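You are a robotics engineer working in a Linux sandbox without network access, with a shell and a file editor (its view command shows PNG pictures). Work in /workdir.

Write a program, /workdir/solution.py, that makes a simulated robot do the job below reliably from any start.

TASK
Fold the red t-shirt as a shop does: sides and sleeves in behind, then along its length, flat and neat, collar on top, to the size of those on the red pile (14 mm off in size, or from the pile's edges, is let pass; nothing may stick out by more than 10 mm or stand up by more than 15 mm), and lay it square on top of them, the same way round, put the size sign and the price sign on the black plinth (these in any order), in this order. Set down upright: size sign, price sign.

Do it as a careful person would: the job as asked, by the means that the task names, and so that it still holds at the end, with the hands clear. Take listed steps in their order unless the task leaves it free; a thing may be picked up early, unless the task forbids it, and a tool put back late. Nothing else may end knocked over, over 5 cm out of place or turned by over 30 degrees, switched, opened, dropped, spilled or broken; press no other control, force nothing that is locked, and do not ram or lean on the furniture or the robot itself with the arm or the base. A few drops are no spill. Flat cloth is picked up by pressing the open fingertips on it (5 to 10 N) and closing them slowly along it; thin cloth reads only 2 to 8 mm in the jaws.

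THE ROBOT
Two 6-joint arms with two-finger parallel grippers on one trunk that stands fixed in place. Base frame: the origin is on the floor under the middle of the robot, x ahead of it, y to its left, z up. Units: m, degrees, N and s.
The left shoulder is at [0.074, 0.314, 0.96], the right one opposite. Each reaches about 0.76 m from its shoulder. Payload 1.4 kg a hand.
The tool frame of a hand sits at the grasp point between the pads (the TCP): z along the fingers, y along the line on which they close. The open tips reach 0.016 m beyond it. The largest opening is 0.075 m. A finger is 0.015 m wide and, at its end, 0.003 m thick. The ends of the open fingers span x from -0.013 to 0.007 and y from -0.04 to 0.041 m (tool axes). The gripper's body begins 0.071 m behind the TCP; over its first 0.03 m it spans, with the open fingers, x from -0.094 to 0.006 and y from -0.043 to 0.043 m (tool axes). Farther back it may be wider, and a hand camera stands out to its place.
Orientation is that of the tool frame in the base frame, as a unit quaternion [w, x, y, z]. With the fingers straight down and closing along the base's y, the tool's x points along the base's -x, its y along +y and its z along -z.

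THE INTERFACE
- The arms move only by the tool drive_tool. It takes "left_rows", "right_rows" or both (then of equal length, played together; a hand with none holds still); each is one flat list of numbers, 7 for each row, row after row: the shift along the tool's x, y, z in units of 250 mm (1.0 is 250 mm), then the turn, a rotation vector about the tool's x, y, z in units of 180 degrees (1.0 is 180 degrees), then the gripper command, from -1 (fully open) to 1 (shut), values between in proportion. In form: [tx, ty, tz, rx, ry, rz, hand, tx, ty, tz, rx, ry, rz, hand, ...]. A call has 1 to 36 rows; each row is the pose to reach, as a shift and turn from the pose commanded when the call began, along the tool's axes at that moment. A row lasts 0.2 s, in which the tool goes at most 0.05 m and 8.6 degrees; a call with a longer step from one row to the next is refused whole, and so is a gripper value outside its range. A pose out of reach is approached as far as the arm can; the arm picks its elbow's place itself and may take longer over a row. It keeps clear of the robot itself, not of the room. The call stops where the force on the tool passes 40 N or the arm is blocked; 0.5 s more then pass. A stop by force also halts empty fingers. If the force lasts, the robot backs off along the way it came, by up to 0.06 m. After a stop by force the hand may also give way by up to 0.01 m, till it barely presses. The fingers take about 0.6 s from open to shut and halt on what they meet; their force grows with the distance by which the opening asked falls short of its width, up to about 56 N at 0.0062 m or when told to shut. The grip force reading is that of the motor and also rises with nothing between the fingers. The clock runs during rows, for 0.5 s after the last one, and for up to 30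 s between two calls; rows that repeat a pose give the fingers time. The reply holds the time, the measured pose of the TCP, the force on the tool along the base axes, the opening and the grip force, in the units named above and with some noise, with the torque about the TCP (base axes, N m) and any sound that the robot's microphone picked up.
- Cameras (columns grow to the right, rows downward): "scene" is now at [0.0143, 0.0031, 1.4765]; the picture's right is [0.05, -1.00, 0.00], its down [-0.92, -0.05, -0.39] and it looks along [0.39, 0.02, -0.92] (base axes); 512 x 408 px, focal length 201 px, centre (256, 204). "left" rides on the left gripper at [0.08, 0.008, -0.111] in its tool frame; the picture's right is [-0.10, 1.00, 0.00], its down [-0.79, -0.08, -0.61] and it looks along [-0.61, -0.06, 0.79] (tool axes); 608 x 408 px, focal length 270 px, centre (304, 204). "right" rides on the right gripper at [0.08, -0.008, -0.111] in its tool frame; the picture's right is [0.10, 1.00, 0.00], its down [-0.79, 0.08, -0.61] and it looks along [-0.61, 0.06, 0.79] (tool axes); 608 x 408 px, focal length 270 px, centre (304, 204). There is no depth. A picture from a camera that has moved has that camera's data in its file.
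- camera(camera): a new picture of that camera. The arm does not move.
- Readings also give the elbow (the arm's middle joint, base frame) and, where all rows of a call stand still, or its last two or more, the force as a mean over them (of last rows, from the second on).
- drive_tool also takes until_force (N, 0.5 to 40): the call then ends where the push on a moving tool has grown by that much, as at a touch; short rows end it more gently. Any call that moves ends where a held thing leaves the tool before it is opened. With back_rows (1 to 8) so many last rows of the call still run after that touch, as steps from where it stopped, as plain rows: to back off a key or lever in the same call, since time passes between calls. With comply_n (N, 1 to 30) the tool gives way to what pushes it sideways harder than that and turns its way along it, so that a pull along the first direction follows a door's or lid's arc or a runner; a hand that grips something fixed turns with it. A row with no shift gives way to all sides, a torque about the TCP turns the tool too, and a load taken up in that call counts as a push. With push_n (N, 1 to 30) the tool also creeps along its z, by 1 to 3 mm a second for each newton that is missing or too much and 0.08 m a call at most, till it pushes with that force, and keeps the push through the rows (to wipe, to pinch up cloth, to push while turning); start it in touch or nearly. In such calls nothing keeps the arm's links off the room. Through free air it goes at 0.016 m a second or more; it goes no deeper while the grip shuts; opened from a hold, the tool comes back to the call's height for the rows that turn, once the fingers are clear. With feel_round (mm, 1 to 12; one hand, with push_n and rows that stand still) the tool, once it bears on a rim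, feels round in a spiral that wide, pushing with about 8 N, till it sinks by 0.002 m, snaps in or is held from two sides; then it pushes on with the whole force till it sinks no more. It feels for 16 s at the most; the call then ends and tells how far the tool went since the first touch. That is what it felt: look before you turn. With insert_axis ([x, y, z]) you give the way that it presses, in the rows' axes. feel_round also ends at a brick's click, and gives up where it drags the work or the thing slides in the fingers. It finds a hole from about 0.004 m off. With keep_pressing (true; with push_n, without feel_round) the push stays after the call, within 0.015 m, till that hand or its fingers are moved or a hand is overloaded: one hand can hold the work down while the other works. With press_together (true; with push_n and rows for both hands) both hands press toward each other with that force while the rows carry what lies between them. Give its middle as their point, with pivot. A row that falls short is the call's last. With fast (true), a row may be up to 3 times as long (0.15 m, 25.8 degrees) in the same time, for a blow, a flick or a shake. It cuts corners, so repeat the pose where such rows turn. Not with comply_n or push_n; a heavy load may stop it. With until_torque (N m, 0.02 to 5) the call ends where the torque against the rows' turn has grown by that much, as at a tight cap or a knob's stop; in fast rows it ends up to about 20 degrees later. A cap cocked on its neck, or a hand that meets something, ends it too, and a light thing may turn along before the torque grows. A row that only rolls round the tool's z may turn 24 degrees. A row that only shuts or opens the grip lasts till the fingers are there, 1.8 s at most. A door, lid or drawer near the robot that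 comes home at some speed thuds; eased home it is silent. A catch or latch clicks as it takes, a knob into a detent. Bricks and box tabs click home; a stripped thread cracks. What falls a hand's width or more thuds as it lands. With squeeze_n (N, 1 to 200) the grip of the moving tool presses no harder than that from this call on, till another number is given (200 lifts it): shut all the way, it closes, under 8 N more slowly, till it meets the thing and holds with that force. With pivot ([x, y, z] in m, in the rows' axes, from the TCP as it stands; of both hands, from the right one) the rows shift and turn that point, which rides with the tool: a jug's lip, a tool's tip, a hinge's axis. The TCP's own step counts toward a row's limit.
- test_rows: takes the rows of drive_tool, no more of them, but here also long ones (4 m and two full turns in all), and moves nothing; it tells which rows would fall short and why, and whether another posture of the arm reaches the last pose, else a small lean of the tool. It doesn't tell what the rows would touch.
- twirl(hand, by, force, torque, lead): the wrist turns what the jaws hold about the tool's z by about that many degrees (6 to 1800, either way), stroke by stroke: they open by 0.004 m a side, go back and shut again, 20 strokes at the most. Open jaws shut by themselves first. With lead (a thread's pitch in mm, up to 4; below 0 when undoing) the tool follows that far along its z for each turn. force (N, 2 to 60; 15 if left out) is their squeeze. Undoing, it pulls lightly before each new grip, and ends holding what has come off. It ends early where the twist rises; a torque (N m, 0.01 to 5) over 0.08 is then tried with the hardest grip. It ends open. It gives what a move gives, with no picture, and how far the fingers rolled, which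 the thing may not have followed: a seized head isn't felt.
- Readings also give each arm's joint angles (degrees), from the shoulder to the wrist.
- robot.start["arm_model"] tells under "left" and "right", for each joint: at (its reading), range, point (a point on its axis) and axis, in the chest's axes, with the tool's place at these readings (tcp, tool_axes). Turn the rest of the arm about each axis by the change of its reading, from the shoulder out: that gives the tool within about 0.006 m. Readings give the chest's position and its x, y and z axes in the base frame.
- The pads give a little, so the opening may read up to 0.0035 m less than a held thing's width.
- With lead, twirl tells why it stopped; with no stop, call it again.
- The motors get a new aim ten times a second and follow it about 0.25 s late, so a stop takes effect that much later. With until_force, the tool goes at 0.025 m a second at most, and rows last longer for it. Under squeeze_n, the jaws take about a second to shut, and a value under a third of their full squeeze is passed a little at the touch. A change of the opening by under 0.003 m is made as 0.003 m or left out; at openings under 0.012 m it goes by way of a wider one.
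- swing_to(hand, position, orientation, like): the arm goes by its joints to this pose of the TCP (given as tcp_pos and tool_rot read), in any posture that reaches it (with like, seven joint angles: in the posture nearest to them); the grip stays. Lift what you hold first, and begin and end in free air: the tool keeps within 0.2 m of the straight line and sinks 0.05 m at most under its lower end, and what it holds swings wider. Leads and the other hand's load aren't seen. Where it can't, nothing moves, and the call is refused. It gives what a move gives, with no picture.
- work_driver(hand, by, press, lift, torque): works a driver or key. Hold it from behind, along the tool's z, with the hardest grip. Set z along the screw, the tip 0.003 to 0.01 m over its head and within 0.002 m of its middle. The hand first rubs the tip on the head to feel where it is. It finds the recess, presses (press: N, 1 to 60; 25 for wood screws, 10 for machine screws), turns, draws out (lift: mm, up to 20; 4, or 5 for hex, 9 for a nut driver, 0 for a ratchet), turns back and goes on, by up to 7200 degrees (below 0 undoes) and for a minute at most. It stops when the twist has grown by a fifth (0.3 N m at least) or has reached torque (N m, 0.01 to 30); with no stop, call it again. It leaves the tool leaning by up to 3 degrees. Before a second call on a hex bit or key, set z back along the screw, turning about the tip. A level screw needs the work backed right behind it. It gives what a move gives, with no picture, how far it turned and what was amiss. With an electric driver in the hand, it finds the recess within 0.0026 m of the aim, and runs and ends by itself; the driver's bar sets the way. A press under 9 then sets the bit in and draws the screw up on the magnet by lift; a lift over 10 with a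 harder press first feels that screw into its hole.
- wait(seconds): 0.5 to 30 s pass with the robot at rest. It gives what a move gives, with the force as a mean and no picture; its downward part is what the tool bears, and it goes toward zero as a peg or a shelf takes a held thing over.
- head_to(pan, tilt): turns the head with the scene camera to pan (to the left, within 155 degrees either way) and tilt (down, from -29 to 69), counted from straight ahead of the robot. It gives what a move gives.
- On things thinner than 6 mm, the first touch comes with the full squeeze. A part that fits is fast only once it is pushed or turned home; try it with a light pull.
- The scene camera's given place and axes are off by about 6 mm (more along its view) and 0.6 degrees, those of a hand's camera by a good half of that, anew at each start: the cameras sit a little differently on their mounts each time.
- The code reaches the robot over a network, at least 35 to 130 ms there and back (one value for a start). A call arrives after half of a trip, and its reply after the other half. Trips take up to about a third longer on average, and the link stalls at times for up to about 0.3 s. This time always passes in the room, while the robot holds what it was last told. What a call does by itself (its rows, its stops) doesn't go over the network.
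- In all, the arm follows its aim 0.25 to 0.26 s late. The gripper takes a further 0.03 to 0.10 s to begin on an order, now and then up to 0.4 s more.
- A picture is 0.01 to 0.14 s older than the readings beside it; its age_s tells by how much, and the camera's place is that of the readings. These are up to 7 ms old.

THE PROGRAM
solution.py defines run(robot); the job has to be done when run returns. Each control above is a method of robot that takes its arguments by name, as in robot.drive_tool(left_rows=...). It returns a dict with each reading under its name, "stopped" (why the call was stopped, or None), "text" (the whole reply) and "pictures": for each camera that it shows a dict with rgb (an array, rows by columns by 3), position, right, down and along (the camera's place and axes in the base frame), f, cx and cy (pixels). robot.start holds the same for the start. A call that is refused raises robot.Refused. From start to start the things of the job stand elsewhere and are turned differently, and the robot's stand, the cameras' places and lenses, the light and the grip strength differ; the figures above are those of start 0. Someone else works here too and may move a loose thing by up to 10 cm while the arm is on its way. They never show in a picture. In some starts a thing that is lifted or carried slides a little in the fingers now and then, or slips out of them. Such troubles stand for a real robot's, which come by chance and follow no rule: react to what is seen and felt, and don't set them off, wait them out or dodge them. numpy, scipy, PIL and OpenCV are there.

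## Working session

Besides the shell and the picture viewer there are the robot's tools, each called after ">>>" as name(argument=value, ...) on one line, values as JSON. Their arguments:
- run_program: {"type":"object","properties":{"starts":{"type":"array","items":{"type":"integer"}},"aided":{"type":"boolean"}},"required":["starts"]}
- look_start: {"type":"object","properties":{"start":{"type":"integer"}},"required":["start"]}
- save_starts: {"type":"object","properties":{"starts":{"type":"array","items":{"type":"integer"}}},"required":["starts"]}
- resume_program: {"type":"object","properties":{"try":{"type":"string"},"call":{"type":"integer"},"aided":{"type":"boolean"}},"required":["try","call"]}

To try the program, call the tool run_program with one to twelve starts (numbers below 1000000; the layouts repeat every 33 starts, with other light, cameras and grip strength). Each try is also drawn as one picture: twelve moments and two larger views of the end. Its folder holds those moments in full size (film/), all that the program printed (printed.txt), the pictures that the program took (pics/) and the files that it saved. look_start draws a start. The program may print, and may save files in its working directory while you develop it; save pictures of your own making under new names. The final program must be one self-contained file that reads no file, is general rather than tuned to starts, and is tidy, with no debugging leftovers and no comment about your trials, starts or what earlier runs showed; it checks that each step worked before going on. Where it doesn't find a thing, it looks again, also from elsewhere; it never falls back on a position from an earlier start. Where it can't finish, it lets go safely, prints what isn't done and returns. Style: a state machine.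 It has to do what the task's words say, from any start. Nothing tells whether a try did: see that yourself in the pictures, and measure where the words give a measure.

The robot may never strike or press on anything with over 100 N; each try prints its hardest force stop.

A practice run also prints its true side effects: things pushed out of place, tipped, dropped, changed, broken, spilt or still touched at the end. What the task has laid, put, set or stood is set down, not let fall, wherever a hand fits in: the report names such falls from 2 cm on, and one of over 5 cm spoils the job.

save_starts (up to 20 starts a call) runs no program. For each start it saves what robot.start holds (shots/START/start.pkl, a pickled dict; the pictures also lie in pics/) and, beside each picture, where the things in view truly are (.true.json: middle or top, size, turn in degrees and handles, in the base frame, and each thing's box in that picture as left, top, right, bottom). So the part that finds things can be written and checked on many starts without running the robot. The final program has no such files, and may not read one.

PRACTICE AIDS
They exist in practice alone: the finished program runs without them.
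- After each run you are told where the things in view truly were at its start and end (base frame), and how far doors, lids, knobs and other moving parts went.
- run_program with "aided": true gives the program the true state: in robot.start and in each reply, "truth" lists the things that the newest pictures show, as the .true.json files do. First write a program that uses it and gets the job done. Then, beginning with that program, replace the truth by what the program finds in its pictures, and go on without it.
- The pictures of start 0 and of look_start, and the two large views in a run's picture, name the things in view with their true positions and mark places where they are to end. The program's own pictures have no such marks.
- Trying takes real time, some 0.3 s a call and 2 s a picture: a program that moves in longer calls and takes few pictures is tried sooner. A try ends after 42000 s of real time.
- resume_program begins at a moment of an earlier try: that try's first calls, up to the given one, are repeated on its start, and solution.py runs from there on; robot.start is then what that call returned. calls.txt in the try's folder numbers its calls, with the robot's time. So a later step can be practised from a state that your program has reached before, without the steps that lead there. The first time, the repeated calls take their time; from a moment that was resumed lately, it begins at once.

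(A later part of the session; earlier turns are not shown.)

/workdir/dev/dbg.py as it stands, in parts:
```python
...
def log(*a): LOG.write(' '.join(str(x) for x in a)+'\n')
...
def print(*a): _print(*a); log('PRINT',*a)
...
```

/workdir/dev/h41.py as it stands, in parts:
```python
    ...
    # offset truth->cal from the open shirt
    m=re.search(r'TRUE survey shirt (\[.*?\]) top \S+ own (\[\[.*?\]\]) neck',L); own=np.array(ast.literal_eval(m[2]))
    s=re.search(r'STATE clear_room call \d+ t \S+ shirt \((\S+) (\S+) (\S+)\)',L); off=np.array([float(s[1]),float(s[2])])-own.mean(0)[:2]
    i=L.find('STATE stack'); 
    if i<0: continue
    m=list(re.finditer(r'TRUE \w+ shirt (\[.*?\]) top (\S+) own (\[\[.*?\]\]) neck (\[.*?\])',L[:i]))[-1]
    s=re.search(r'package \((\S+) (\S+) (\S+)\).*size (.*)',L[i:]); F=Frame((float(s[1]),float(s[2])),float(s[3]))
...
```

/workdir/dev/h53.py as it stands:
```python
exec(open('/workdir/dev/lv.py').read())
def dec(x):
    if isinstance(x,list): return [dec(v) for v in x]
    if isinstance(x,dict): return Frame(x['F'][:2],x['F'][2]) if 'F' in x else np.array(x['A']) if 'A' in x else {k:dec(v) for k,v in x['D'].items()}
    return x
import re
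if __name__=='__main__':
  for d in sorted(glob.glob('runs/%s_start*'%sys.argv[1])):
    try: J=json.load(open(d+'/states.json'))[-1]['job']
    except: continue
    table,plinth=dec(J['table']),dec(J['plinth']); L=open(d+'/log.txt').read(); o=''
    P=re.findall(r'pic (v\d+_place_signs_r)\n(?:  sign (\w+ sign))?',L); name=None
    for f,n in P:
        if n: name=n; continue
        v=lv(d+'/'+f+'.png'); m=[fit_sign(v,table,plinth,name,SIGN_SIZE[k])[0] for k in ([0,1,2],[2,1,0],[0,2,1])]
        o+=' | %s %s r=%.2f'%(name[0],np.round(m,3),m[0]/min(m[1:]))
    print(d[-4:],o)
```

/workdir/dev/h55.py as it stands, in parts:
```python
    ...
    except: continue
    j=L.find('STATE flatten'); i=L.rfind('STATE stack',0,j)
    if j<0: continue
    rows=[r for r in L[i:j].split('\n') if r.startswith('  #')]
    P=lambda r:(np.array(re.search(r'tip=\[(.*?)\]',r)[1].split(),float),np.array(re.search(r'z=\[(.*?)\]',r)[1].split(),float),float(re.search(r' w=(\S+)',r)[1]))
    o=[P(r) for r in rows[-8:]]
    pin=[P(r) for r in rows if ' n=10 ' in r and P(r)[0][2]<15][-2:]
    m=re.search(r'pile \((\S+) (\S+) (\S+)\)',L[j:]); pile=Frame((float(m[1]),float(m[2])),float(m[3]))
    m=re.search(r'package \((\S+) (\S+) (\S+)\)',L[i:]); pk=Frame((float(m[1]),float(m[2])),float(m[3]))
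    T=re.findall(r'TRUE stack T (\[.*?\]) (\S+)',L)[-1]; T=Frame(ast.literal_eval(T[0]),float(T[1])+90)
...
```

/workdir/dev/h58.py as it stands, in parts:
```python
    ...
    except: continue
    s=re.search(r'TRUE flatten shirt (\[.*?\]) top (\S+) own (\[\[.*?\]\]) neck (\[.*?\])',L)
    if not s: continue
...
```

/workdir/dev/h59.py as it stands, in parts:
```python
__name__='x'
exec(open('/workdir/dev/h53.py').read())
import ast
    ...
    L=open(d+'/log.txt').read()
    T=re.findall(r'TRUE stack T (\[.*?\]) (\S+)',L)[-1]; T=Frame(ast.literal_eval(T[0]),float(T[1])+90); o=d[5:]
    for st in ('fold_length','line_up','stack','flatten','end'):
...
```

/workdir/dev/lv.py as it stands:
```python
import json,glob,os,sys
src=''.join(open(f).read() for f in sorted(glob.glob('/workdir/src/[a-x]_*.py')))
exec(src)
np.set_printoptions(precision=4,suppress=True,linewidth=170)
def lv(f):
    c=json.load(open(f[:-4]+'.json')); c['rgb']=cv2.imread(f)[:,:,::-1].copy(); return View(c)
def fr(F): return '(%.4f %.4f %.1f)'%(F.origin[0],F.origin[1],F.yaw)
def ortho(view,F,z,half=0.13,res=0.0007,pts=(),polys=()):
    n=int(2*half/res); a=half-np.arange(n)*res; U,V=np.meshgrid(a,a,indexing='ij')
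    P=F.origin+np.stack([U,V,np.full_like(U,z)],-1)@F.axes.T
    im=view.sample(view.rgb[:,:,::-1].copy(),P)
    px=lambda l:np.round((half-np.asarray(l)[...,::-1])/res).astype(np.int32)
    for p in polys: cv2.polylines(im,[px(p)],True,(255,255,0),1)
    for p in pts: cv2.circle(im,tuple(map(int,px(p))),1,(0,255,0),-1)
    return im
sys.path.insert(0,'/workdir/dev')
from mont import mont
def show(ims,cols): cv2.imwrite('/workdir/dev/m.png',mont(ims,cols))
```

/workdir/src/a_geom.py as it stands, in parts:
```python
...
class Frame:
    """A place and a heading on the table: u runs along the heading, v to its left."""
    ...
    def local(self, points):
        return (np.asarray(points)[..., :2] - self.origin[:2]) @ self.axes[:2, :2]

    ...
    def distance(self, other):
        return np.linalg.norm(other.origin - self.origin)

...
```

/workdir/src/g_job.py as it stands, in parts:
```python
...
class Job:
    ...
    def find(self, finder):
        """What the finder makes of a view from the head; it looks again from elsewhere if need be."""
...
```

View /workdir/dev/m.png

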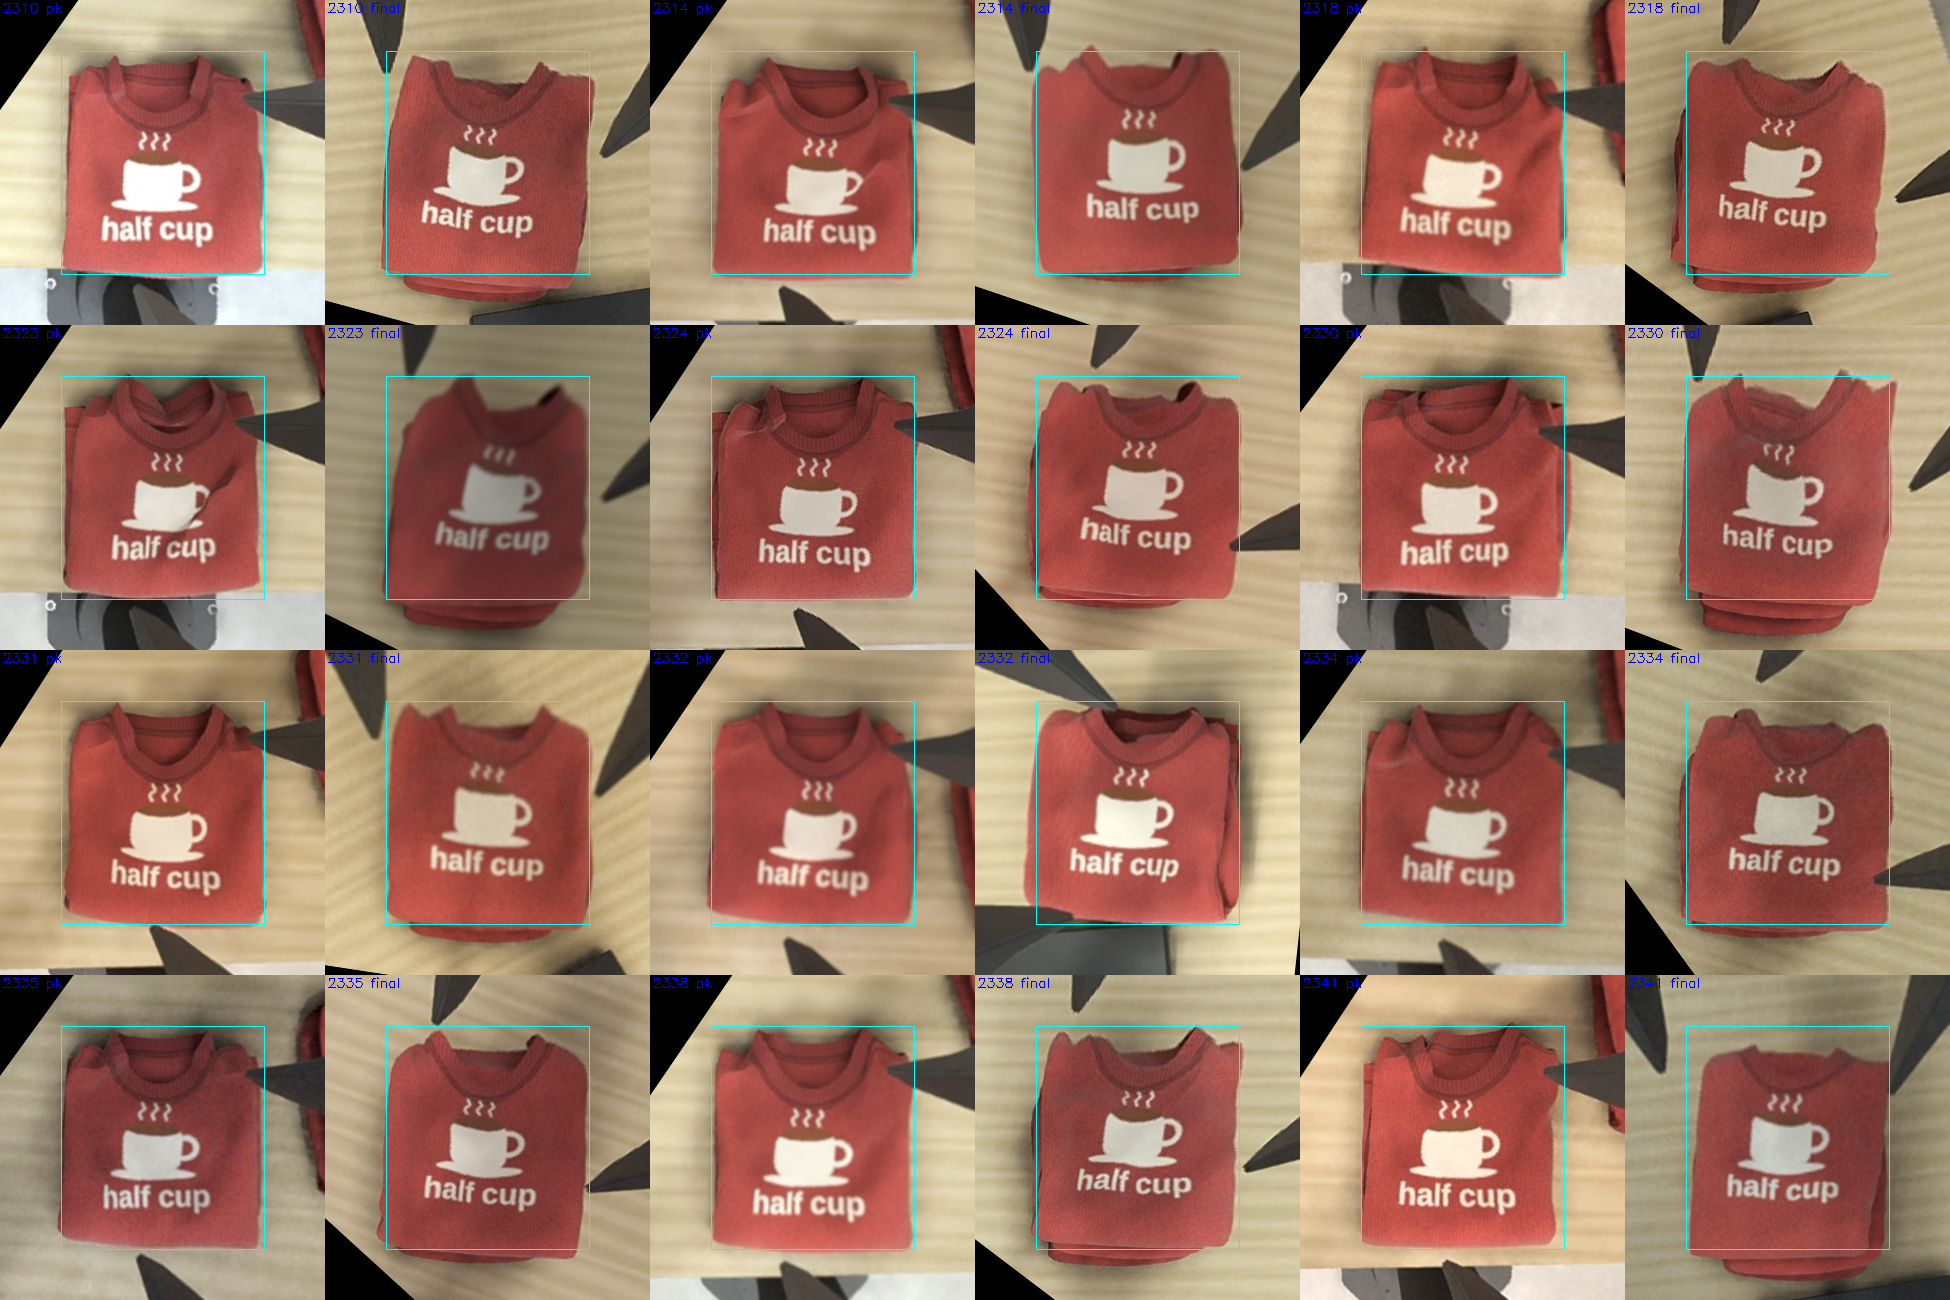

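```bash
cd /workdir && grep -h NOTOK -B4 -A3 runs/070_start2332/log.txt | cut -c1-230; grep -B16 "PRINT fold_length" runs/070_start2314/log.txt | grep "^  #" | cut -c1-140; cat > dev/h60.py <<'E'
__name__='x'
exec(open('/workdir/dev/h53.py').read())
import ast
R=[];N=[]
for d in sorted(sum((glob.glob('runs/%s_start*'%a) for a in sys.argv[1:]),[])):
    L=open(d+'/log.txt').read()
    j=L.find('STATE flatten'); i=L.rfind('STATE stack',0,j)
    if j<0: continue
    m=re.search(r'TRUE survey shirt (\[.*?\]) top \S+ own (\[\[.*?\]\]) neck',L); own=np.array(ast.literal_eval(m[2]))
    s=re.search(r'STATE clear_room call \d+ t \S+ shirt \((\S+) (\S+) (\S+)\)',L); off=np.array([float(s[1]),float(s[2])])-own.mean(0)[:2]
    rows=[r for r in L[i:j].split('\n') if r.startswith('  #')]
    P=lambda r:(np.array(re.search(r'tip=\[(.*?)\]',r)[1].split(),float),np.array(re.search(r'z=\[(.*?)\]',r)[1].split(),float),float(re.search(r' w=(\S+)',r)[1]))
    pin=[P(r) for r in rows if ' n=10 ' in r and P(r)[0][2]<15][-2:]; rel=[P(r) for r in rows if P(r)[2]<15][-2:]
    m=re.search(r'pile \((\S+) (\S+) (\S+)\)',L[j:]); pile=Frame((float(m[1]),float(m[2])),float(m[3]))
    m=re.search(r'package \((\S+) (\S+) (\S+)\)',L[i:]); pk=Frame((float(m[1]),float(m[2])),float(m[3]))
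    TT=[Frame(ast.literal_eval(T[0]),float(T[1])+90) for T in (re.findall(r'TRUE fetch_pile T (\[.*?\]) (\S+)',L[:i])[-1],re.findall(r'TRUE stack T (\[.*?\]) (\S+)',L)[-1])]; T=TT[1]
    G=lambda s:[np.array(ast.literal_eval(s[k]))[...,:2] for k in (0,2,3)]
    c0,h0,n0=G(re.findall(r'TRUE \w+ shirt (\[.*?\]) top (\S+) own (\[\[.*?\]\]) neck (\[.*?\])',L[:i])[-1])
    c,h,n=G(re.findall(r'TRUE flatten shirt (\[.*?\]) top (\S+) own (\[\[.*?\]\]) neck (\[.*?\])',L)[0])
    R.append([*T.local(c)*1000,T.local(n)[0]*1000,*pile.local(TT[0].origin[:2]+off)*1000,TT[0].distance(T)*1000,pk.local(c0+off)[0]*1000,pk.local(h0+off)[:,0].mean()*1000,np.mean([pk.local(p[0]/1000)[0] for p in pin])*1000,np.mean([pile.local(p[0]/1000)[0] for p in rel])*1000,np.mean([p[2] for p in pin]),np.mean([p[2] for p in rel]),np.mean([p[0][2] for p in pin]),pile.origin[0]*1000]); N.append(d[5:8]+' '+d[-4:])
R=np.array(R); names='mid midv neck pileU pileV pmove pkmid pkhem held rel w0 w1 pinz x'.split()
print(' '*8,' '.join('%6s'%n for n in names))
for n,r in zip(N,R):
    if n[:3]==sys.argv[-1]: print(n,' '.join('%6.1f'%x for x in r))
for n,r in (('mean',R.mean(0)),('sd',R.std(0)),('corr',np.corrcoef(R.T)[0])): print('%8s'%n,' '.join('%6.2f'%x for x in r))
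E
python3 dev/h60.py 056 060 061 064 070
```

```text
  #290 t=627.9 l n=6 tip=[300.5 360.1  13.6] d=[-0.  0.  1.] z=[ 0.  0. -1.] F=[0.2, 0.7, 0.4] w=25.3 gf=26.9 wall=2313 {'squeeze_n': 30}  
  #291 t=628.9 l n=2 tip=[301.1 360.   25.7] d=[0. 0. 0.] z=[ 0.  0. -1.] F=[3.5, 1.1, -2.9] w=25.5 gf=26.7 wall=2314   
  #292 t=634.3 l n=24 tip=[262.1  10.1  28.8] d=[-3. 10.  3.] z=[-0.01  0.04 -1.  ] F=[2.2, -0.5, 8.3] w=25.2 gf=25.4 wall=2320   
  #293 t=635.5 l n=3 tip=[260.4  12.5  24.4] d=[-4. 12. 14.] z=[-0.02  0.05 -1.  ] F=[3.1, 5.5, 29.4] w=25.5 gf=27.4 wall=2321   
  #294 t=636.8 l n=4 tip=[259.1  14.9  23.5] d=[-5. 14. 13.] z=[-0.03  0.06 -1.  ] F=[-0.2, 0.4, -0.7] w=28.2 gf=0.0 wall=2323 {'squeeze_n': 200} ['stops so far: 1, the hardest at 40 N', 'stopped in row 3 (left hand): the force on
  #295 t=638.2 l n=4 tip=[260.4  13.5  79. ] d=[ 1. -1. -1.] z=[-0.02  0.05 -1.  ] F=[0.2, -0.8, -1.3] w=56.3 gf=0.1 wall=2324  ['stops so far: 1, the hardest at 40 N'] 
  #296 t=643.1 l n=21 tip=[183.7 563.7 226.8] d=[-1. -1. -5.] z=[ 0.01 -0.01 -1.  ] F=[0.7, 1.6, -0.5] w=56.3 gf=0.0 wall=2327  ['stops so far: 1, the hardest at 40 N'] 
  TRUE place_signs shirt [0.393, -0.474, 0.791] top 0.808 own [[0.452, -0.474, 0.79], [0.447, -0.516, 0.792]] neck [0.475, -0.49, 0.782]
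  #153 t=292.6 l n=5 tip=[298.   92.1  24.4] d=[-1. -0. -1.] z=[-0.32 -0.43 -0.85] F=[0.3, -1.4, -0.1] w=0.8 gf=0.0 wall=1222  ['stopped in 
  #153 t=292.6 r n=5 tip=[282.4 -19.5  23.4] d=[ 1.  0. -2.] z=[-0.24  0.47 -0.85] F=[0.3, -0.1, -1.2] w=3.2 gf=11.7 wall=1222  ['stopped in
            mid   midv   neck  pileU  pileV  pmove  pkmid  pkhem   held    rel     w0     w1   pinz      x
070 2310   -6.0    6.1   83.4   -3.0   -0.4    0.0  -10.7   56.3   34.6   36.0    6.5    6.2    6.1  540.5
070 2314  -15.1   -2.2   67.0   -1.1   -1.1    0.0  -10.6   57.4   34.5   35.0    7.5    5.6    6.1  562.1
070 2318   -6.3    6.7   78.4   -1.4   -0.1    0.0  -11.3   49.3   33.2   35.5    5.9    5.8    4.5  473.7
070 2323   -5.5    7.4   76.2   -2.3   -1.2    0.0  -10.0   59.1   35.2   36.3    7.1    6.8    6.5  569.0
070 2324   -3.5    3.5   82.5   -2.0   -2.7    0.0   -9.5   55.0   34.8   37.1    6.2    6.0    5.1  505.8
070 2330   -6.5    7.5   78.1    0.9    0.3    0.0   -9.5   57.3   34.8   36.2    7.8    6.0    6.0  582.7
070 2331  -11.1   -0.8   78.6   -1.5   -0.6    0.0  -11.5   52.2   34.2   37.1    7.2    5.5    4.8  480.9
070 2332  -18.8    5.0   64.2   -0.9   -2.6    0.0   -8.9   51.3   33.7   34.5    7.2    5.5    5.3  390.7
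070 2334   -3.7    3.3   83.2   -1.8    0.7    0.0  -11.1   48.9   33.9   35.9    6.7    6.4    7.0  507.6
070 2335   -9.9    4.3   82.3    0.5   -0.3    0.0  -10.0   58.4   35.5   37.4    7.0    6.5    5.2  447.7
070 2338   -2.5    7.2   81.4   -4.0   -0.6    0.0   -9.8   52.7   34.4   35.5    8.0    4.9    4.8  557.4
070 2341    1.9    8.8   75.0   -2.6    1.1    0.0   -8.0   50.8   35.5   37.9    6.5    6.3    6.0  487.1
    mean  -6.86   2.09  78.45  -1.54  -0.49   0.00 -11.12  54.89  34.55  37.18   7.19   6.29   5.58 495.32
      sd   4.54   3.59   6.48   1.36   1.29   0.00   1.53   4.39   0.62   1.53   0.86   0.80   0.70  51.12
    corr   1.00   0.09   0.64  -0.38   0.32    nan   0.35   0.04   0.19   0.25   0.01   0.25   0.21   0.30
numpy/lib/_function_base_impl.py:3065: RuntimeWarning: invalid value encountered in divide
  c /= stddev[:, None]
numpy/lib/_function_base_impl.py:3066: RuntimeWarning: invalid value encountered in divide
  c /= stddev[None, :]
```

```bash
cd /workdir && ls && wc -l src/*.py && cat src/g_job.py
```

```text
__pycache__
dev
old
pics
runs
shots
solution.py
src
start0
  228 src/a_geom.py
  194 src/b_view.py
  101 src/b_view2.py
  132 src/c_cal.py
  172 src/d_arms.py
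  279 src/e_cloth.py
  103 src/e_pile.py
  107 src/f_signs.py
  326 src/g_job.py
 1642 total

# ---------------------------------------------------------------- the job

HEAD_POSES = ((-5, 58), (-25, 52), (20, 64))
FOLDING, LAYING, RETURNING = "folding the t-shirt", "laying it on the pile", "sliding the pile back"
SIZING, SQUARING = "getting it to the pile's size", "getting it square with the pile"
SIGNS = "standing the signs on the plinth"
LET_PASS = 0.014
ATTEMPTS, VISITS = 4, 16  # how often a state may fail, and how often it may be entered
PILE_MEETS, PACKAGE_MEETS = -0.12, 0.07  # the y at which both hands reach the pile and the folded t-shirt
PILE_REACH = 0.6  # the largest x at which they reach the pile there


class Job:
    """A state machine. Each state looks, acts, checks the outcome and gives the next state."""

    def __init__(self, robot):
        self.arms = Arms(robot)
        self.troubles = (Failed, robot.Refused, ValueError, spatial.QhullError)  # the last two: too little to fit to
        self.table = self.edge = self.plinth = self.pile = self.home = self.shirt = self.spot = None
        self.sides, self.visits = list(HANDS), []
        self.to_do = [FOLDING, LAYING, SIGNS]

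    def run(self):
        state, failures = self.survey, []
        while state:
            self.visits.append(state)
            if failures.count(state) >= ATTEMPTS or self.visits.count(state) > VISITS:
                state = self.return_pile if state in (self.fetch_pile, self.stack, self.flatten) else None
                continue
            try:
                state = state()
            except self.troubles as trouble:
                print(f"{state.__name__}: {trouble}")
                failures.append(state)
                if not self.let_go():
                    break
        print("Not done: " + ", ".join(self.to_do) if self.to_do else "The job is done.")

    # ------------------------------------------------------------ looking

    def find(self, finder):
        """What the finder makes of a view from the head; it looks again from elsewhere if need be."""
        for attempt, pose in enumerate(HEAD_POSES):
            if attempt:
                self.arms.turn_head(*pose)
            try:
                return finder(self.arms.look("scene"))
            except Failed as trouble:
                last = trouble
            finally:
                if attempt:
                    self.arms.turn_head(*HEAD_POSES[0])
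        raise last

    def find_shirt(self, outline, keep=off_cuffs, turned=0):
        """Finds the shirt anew by the outline that it should have by now. Gives the view, with the pile left out."""
        def finder(view):
            view = view.without(self.pile, PILE * 1.05, PILE_TOP)
            yaws = self.shirt.yaw + np.arange(-30, turned + 31, 3)
            score, frame = match_outline(view, view.red_mask(), outline, CLOTH, yaws)
            if score < 0.6:
                raise Failed("the t-shirt does not have the shape that it should")
            return view, fit_outline(view.lift(view.cloth_edges(), 0.003), frame, outline, keep)[0]

        view, self.shirt = self.find(finder)
        return view

    def find_unmoved_part(self):
        """Finds the shirt by the parts that the fold of the present side leaves where they are."""
        sign = SIGN[self.sides[0]]
        outline, sure = (SHIRT, off_cuffs) if len(self.sides) == 2 else (HALF_FOLDED, off_lower_sides)
        return self.find_shirt(outline, lambda local: sure(local) & (sign * local[:, 1] < 0.045))

    def find_package(self):
        def finder(view):
            view = view.without(self.pile, PILE * 1.05, PILE_TOP)
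            return view, find_block(view, PACKAGE, PACKAGE_TOP, self.shirt)

        view, self.shirt = self.find(finder)
        return view

    def find_pile(self, outline, top):
        """Finds the bare pile, leaving out the shirt, which has this outline and height by now."""
        def finder(view):
            return find_block(view.without(self.shirt, outline, top), PILE, PILE_TOP, self.pile)

        self.pile = self.find(finder)

    def locate_sign(self, view, name):
        return find_sign(view, self.table, self.plinth, name)

    def find_signs(self):
        return {name: self.find(lambda view: self.locate_sign(view, name)) for name in SIGN_NAMES}

    # ------------------------------------------------------------ helpers

    def park(self, hands=HANDS):
        for hand in hands:
            self.arms.park(hand)

    def choose_spot(self):
        """The place for the folding: near the robot, and far enough from the pile for the hands to work."""
        self.spot = Frame((max(self.edge + 0.012, 0.265), max(self.pile.world(PILE)[:, 1].max() + 0.205, 0)), 0)

    def meeting(self):
        return Frame((max(self.edge + 0.095, 0.4), PACKAGE_MEETS), 0)

    def slide_pile(self, goal, stances):
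        push, stroke = plan_push(self.pile, goal, stances, [Block(self.plinth, PLINTH, PLINTH_TOP)])
        push_pile(self.arms, *stroke)
        self.pile = push.end

    def let_go(self):
        """Lowers what is held, opens the hands and takes them away."""
        arms = self.arms
        try:
            for hand in HANDS[::-1]:
                if arms.opening[hand] < HOLDS_CLOTH < arms.width(hand):
                    arms.shift({hand: UP * min(SIGN_GRIP - arms.height(hand), 0)}, until_force=25)
                arms.grip([hand], max(arms.opening[hand], min(arms.width(hand) + 0.03, FULL_OPEN)), 3,
                          squeeze_n=FULL_SQUEEZE)
                arms.rise([hand], 0.12)
            self.park(sorted(HANDS, key=lambda hand: -arms.tip(hand)[0][0]))
        except self.troubles as trouble:
            print(f"The hands could not be taken away: {trouble}")
            return False
        return True

    def bring_sign(self, hand, name, signs, goals):
        """Takes a sign to one of the goals, with a close look from over it before the grip."""
        blocks = [Block(self.plinth, PLINTH, PLINTH_TOP), Block(self.pile, CORNERS * (LENGTH, WIDTH) / 2, 0.08)]
        blocks += [signs[other] for other in SIGN_NAMES if other != name]
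        sign = signs[name]
        for _ in range(4):
            grip, goal, route = plan_sign(hand, sign, goals, self.table, blocks)
            self.arms.travel(hand, *grip.hover(sign.frame, sign.base), grip.opening)
            before, sign = sign.frame, self.locate_sign(self.arms.look(hand), name)
            turned = wrap(sign.frame.yaw - before.yaw, 180)
            sign = sign_block(Frame(sign.frame.origin, before.yaw + turned), sign.base)
            route = grip.possible(sign.frame, sign.base, blocks) and sign_route(grip, sign, goal, self.table, blocks)
            if route and sign.frame.distance(before) < 0.015 and abs(turned) < 20:
                move_sign(self.arms, sign, grip, goal, route)
                if goal.base and not stands_upright(self.arms.look(hand), self.table, self.plinth, name):
                    self.to_do.append(f"standing the {name} upright")
                return self.park([hand])
        raise Failed(f"the {name} is not where the hand can take it")

    def free_places(self, xs, ys, yaws, signs, name):
        """Places on the table that are well clear of the other sign."""
        frames = [Frame((x, y), yaw) for x, y, yaw in itertools.product(xs, ys, yaws)]
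        return [sign_block(frame) for frame in frames if inside(frame.origin, self.table) > 0.055
                and all(frame.distance(sign.frame) > 0.11 for other, sign in signs.items() if other != name)]

    # ------------------------------------------------------------ states

    def survey(self):
        """Calibrates hands and cameras on the open shirt, and finds the things."""
        arms = self.arms
        arms.calibration = Calibration()
        self.park()
        arms.turn_head(*HEAD_POSES[0])
        shirt = self.find(find_open_shirt)
        shots = [arms.shot("scene")]
        for hand in HANDS:
            for posture in survey_poses(hand, shirt, 8):
                arms.swing(hand, posture.joints, FULL_OPEN)
                shots.append(arms.shot(hand))
            arms.park(hand)
        if self.find(find_open_shirt).distance(shirt) > 0.004:
            raise Failed("the t-shirt has been moved")
        self.shirt, shares = arms.calibration.fit(shots, shirt)
        if np.median(shares) < 0.7:
            raise Failed("the views of the t-shirt don't agree")
        self.table = self.find(find_table)
        xs = np.arange(0.1, 0.6, 0.002)
        self.edge = xs[np.argmax(inside(np.column_stack([xs, 0 * xs]), self.table) > 0)]
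        self.plinth = self.find(lambda view: find_plinth(view, self.table))
        self.find_pile(SHIRT, CLOTH)
        self.choose_spot()
        return self.clear_room

    def clear_room(self):
        """Stands the signs aside where they are in the way of the folding."""
        room = hull(np.vstack([self.shirt.world(SHIRT), self.spot.world(CORNERS * (0.2, 0.225) + (0.17, 0)),
                               self.meeting().world([(0.02, 0.225), (0.12, 0.225)])]))
        signs = self.find_signs()
        in_the_way = [name for name in SIGN_NAMES if gap(signs[name].outline, room) < 0.025]
        if not in_the_way:
            return self.centre_shirt
        name = max(in_the_way, key=lambda name: signs[name].frame.origin[1])
        goals = self.free_places(np.arange(0.3, 0.6, 0.03), np.arange(0.3, 0.6, 0.03), (0, 90, 180, 270), signs, name)
        goals = sorted((goal for goal in goals if gap(goal.outline, room) > 0.06),
                       key=lambda goal: goal.frame.distance(signs[name].frame) + 0.5 * abs(goal.frame.origin[0] - 0.42))
        self.bring_sign("left", name, signs, goals)
        return self.clear_room

    def centre_shirt(self):
        """Draws the open shirt to where both arms reach all of it."""
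        self.find_shirt(SHIRT)
        ahead, aside = self.spot.local(self.shirt.at(0.2, 0)) - (0.2, 0)
        if ahead > 0.025 or abs(aside) > 0.025 or abs(self.shirt.yaw) > 6:
            u = 0.04 if ahead > 0.45 * abs(aside) else 0.17  # drawn sideways by its hem, it would wrinkle
            holds = {hand: (u, 0.1 * SIGN[hand], 0, 0) for hand in HANDS}
            press_and_drag(self.arms, holds, self.shirt.way_to(self.spot))
            self.park()
            self.shirt = self.spot
            self.find_shirt(SHIRT)
        return self.fold_hem_corner

    def fold_hem_corner(self):
        hand = self.sides[0]
        self.find_shirt(SHIRT if len(self.sides) == 2 else HALF_FOLDED)
        fold_corner(self.arms, hand, self.shirt)
        self.park([hand])
        view = self.find_unmoved_part()
        check_side(view, self.shirt, SIGN[hand], 0.04)
        return self.fold_side

    def fold_side(self):
        hand = self.sides[0]
        view = self.find_unmoved_part()
        fold_sleeve(self.arms, hand, self.shirt, find_sleeve(view, self.shirt, SIGN[hand]))
        self.park([hand])
        view = self.find_shirt(HALF_FOLDED if len(self.sides) == 2 else STRIP, off_lower_sides)
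        check_side(view, self.shirt, SIGN[hand], STRIP_LENGTH)
        self.sides.pop(0)
        return self.fold_hem_corner if self.sides else self.turn_round

    def turn_round(self):
        """Turns the collar to the robot, so that it points away after the last fold, as on the pile."""
        self.find_shirt(STRIP, off_lower_sides, turned=90)
        if self.shirt.yaw > 160:
            return self.fold_length
        middle = self.spot.moved(STRIP_LENGTH / 2 - 0.01 * (self.spot.origin[0] > self.edge + 0.03), 0, 176)
        quarter_turn(self.arms, self.shirt, middle.moved(-STRIP_LENGTH / 2, 0))
        self.park(HANDS[::-1])
        return self.turn_round

    def fold_length(self):
        view = self.find_shirt(STRIP, off_lower_sides)
        self.shirt = fold_across(self.arms, view, self.shirt)
        self.park()
        self.to_do[self.to_do.index(FOLDING)] = SIZING
        return self.line_up

    def line_up(self):
        """Slides the package to the left, which makes room for the pile between the arms."""
        view = self.find_package()
        size = np.ptp(self.shirt.local(block_edges(view, self.shirt, PACKAGE, PACKAGE_TOP)), axis=0)
        if SIZING in self.to_do and np.abs(size - np.ptp(PACKAGE, axis=0)).max() < LET_PASS:
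            self.to_do.remove(SIZING)
        goal = self.meeting()
        ahead, aside = goal.local(self.shirt.origin)
        if ahead < 0.03 and -0.012 < aside < 0.025 and abs(self.shirt.yaw) < 12:
            self.find_pile(PACKAGE * 1.05, PACKAGE_TOP)
            self.home = self.pile
            self.to_do.append(RETURNING)
            return self.fetch_pile
        shift_package(self.arms, "left", self.shirt, goal)
        self.park(["left"])
        self.shirt = goal
        return self.line_up

    def fetch_pile(self):
        """Slides the pile, a push at a time, to where both hands reach it."""
        x, y, _ = self.home.origin
        goal = Frame((np.clip(x - 0.2 * (PILE_MEETS - y), min(x, 0.47), PILE_REACH - 0.035), PILE_MEETS), 4)
        self.find_pile(PACKAGE * 1.05, PACKAGE_TOP)
        x, y, _ = self.pile.origin
        if x < PILE_REACH and y > PILE_MEETS - 0.02 and abs(self.pile.yaw - goal.yaw) < 12:
            return self.stack
        self.slide_pile(goal, BARE_STANCES)
        return self.fetch_pile

    def stack(self):
        self.find_package()
        lay_on_pile(self.arms, lift_package(self.arms, self.shirt), self.pile)
        self.to_do[self.to_do.index(LAYING)] = SQUARING
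        return self.flatten

    def flatten(self):
        pat_down(self.arms, self.pile)
        self.park()
        view = self.arms.look("scene")
        beyond = np.abs(self.pile.local(block_edges(view, self.pile, PILE, STACK_TOP))) - (LENGTH / 2, WIDTH / 2)
        if (beyond > LET_PASS).sum() < 0.02 * len(beyond) and print_place(view, self.pile, STACK_TOP) < 0:
            self.to_do.remove(SQUARING)
        return self.return_pile

    def return_pile(self):
        """Slides the pile, a push at a time, back to where it stood, but not tight against the plinth."""
        tight = max(0.025 - gap(self.home.world(PILE), self.plinth.world(PLINTH)), 0)
        goal = Frame(self.home.origin + tight * unit(self.home.origin - self.plinth.origin), 0.75 * self.home.yaw)
        if LAYING in self.to_do:
            self.find_pile(PACKAGE * 1.1, PACKAGE_TOP)
        else:
            self.pile = self.find(lambda view: find_block(view, PILE, STACK_TOP, self.pile))
        leeway = np.interp(self.visits.count(self.return_pile), (3, 7), (1, 1.3))
        if self.pile.distance(self.home) < 0.029 * leeway and abs(self.pile.yaw - self.home.yaw) < 17 * leeway:
            self.to_do.remove(RETURNING)
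            return None if LAYING in self.to_do else self.place_signs
        self.slide_pile(goal, LOADED_STANCES)
        return self.return_pile

    def place_signs(self):
        """The left hand brings each sign to the middle of the table, the right one from there to the plinth."""
        signs = self.find_signs()
        waiting = [name for name in SIGN_NAMES if inside(self.plinth.local(signs[name].outline), PLINTH).min() < 0.003]
        if not waiting:
            self.to_do.remove(SIGNS)
            return None
        name = min(waiting, key=lambda name: signs[name].frame.origin[1])
        if signs[name].frame.origin[1] > 0.06:
            xs = min(self.plinth.origin[0], 0.39) + vec(0, 0.04, 0.08)
            self.bring_sign("left", name, signs, self.free_places(xs, (0, 0.04), (0, 180, 90, 270), signs, name))
        else:
            taken = [self.plinth.local(signs[other].frame.origin)[1] for other in SIGN_NAMES if other not in waiting]
            v = 0.043 if taken and taken[0] < 0 else -0.043
            goals = [sign_block(self.plinth.moved(u, v, yaw), PLINTH_TOP) for u in (0, -0.011) for yaw in (-90, 90)]
            self.bring_sign("right", name, signs, goals)
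        return self.place_signs


def run(robot):
    Job(robot).run()
```

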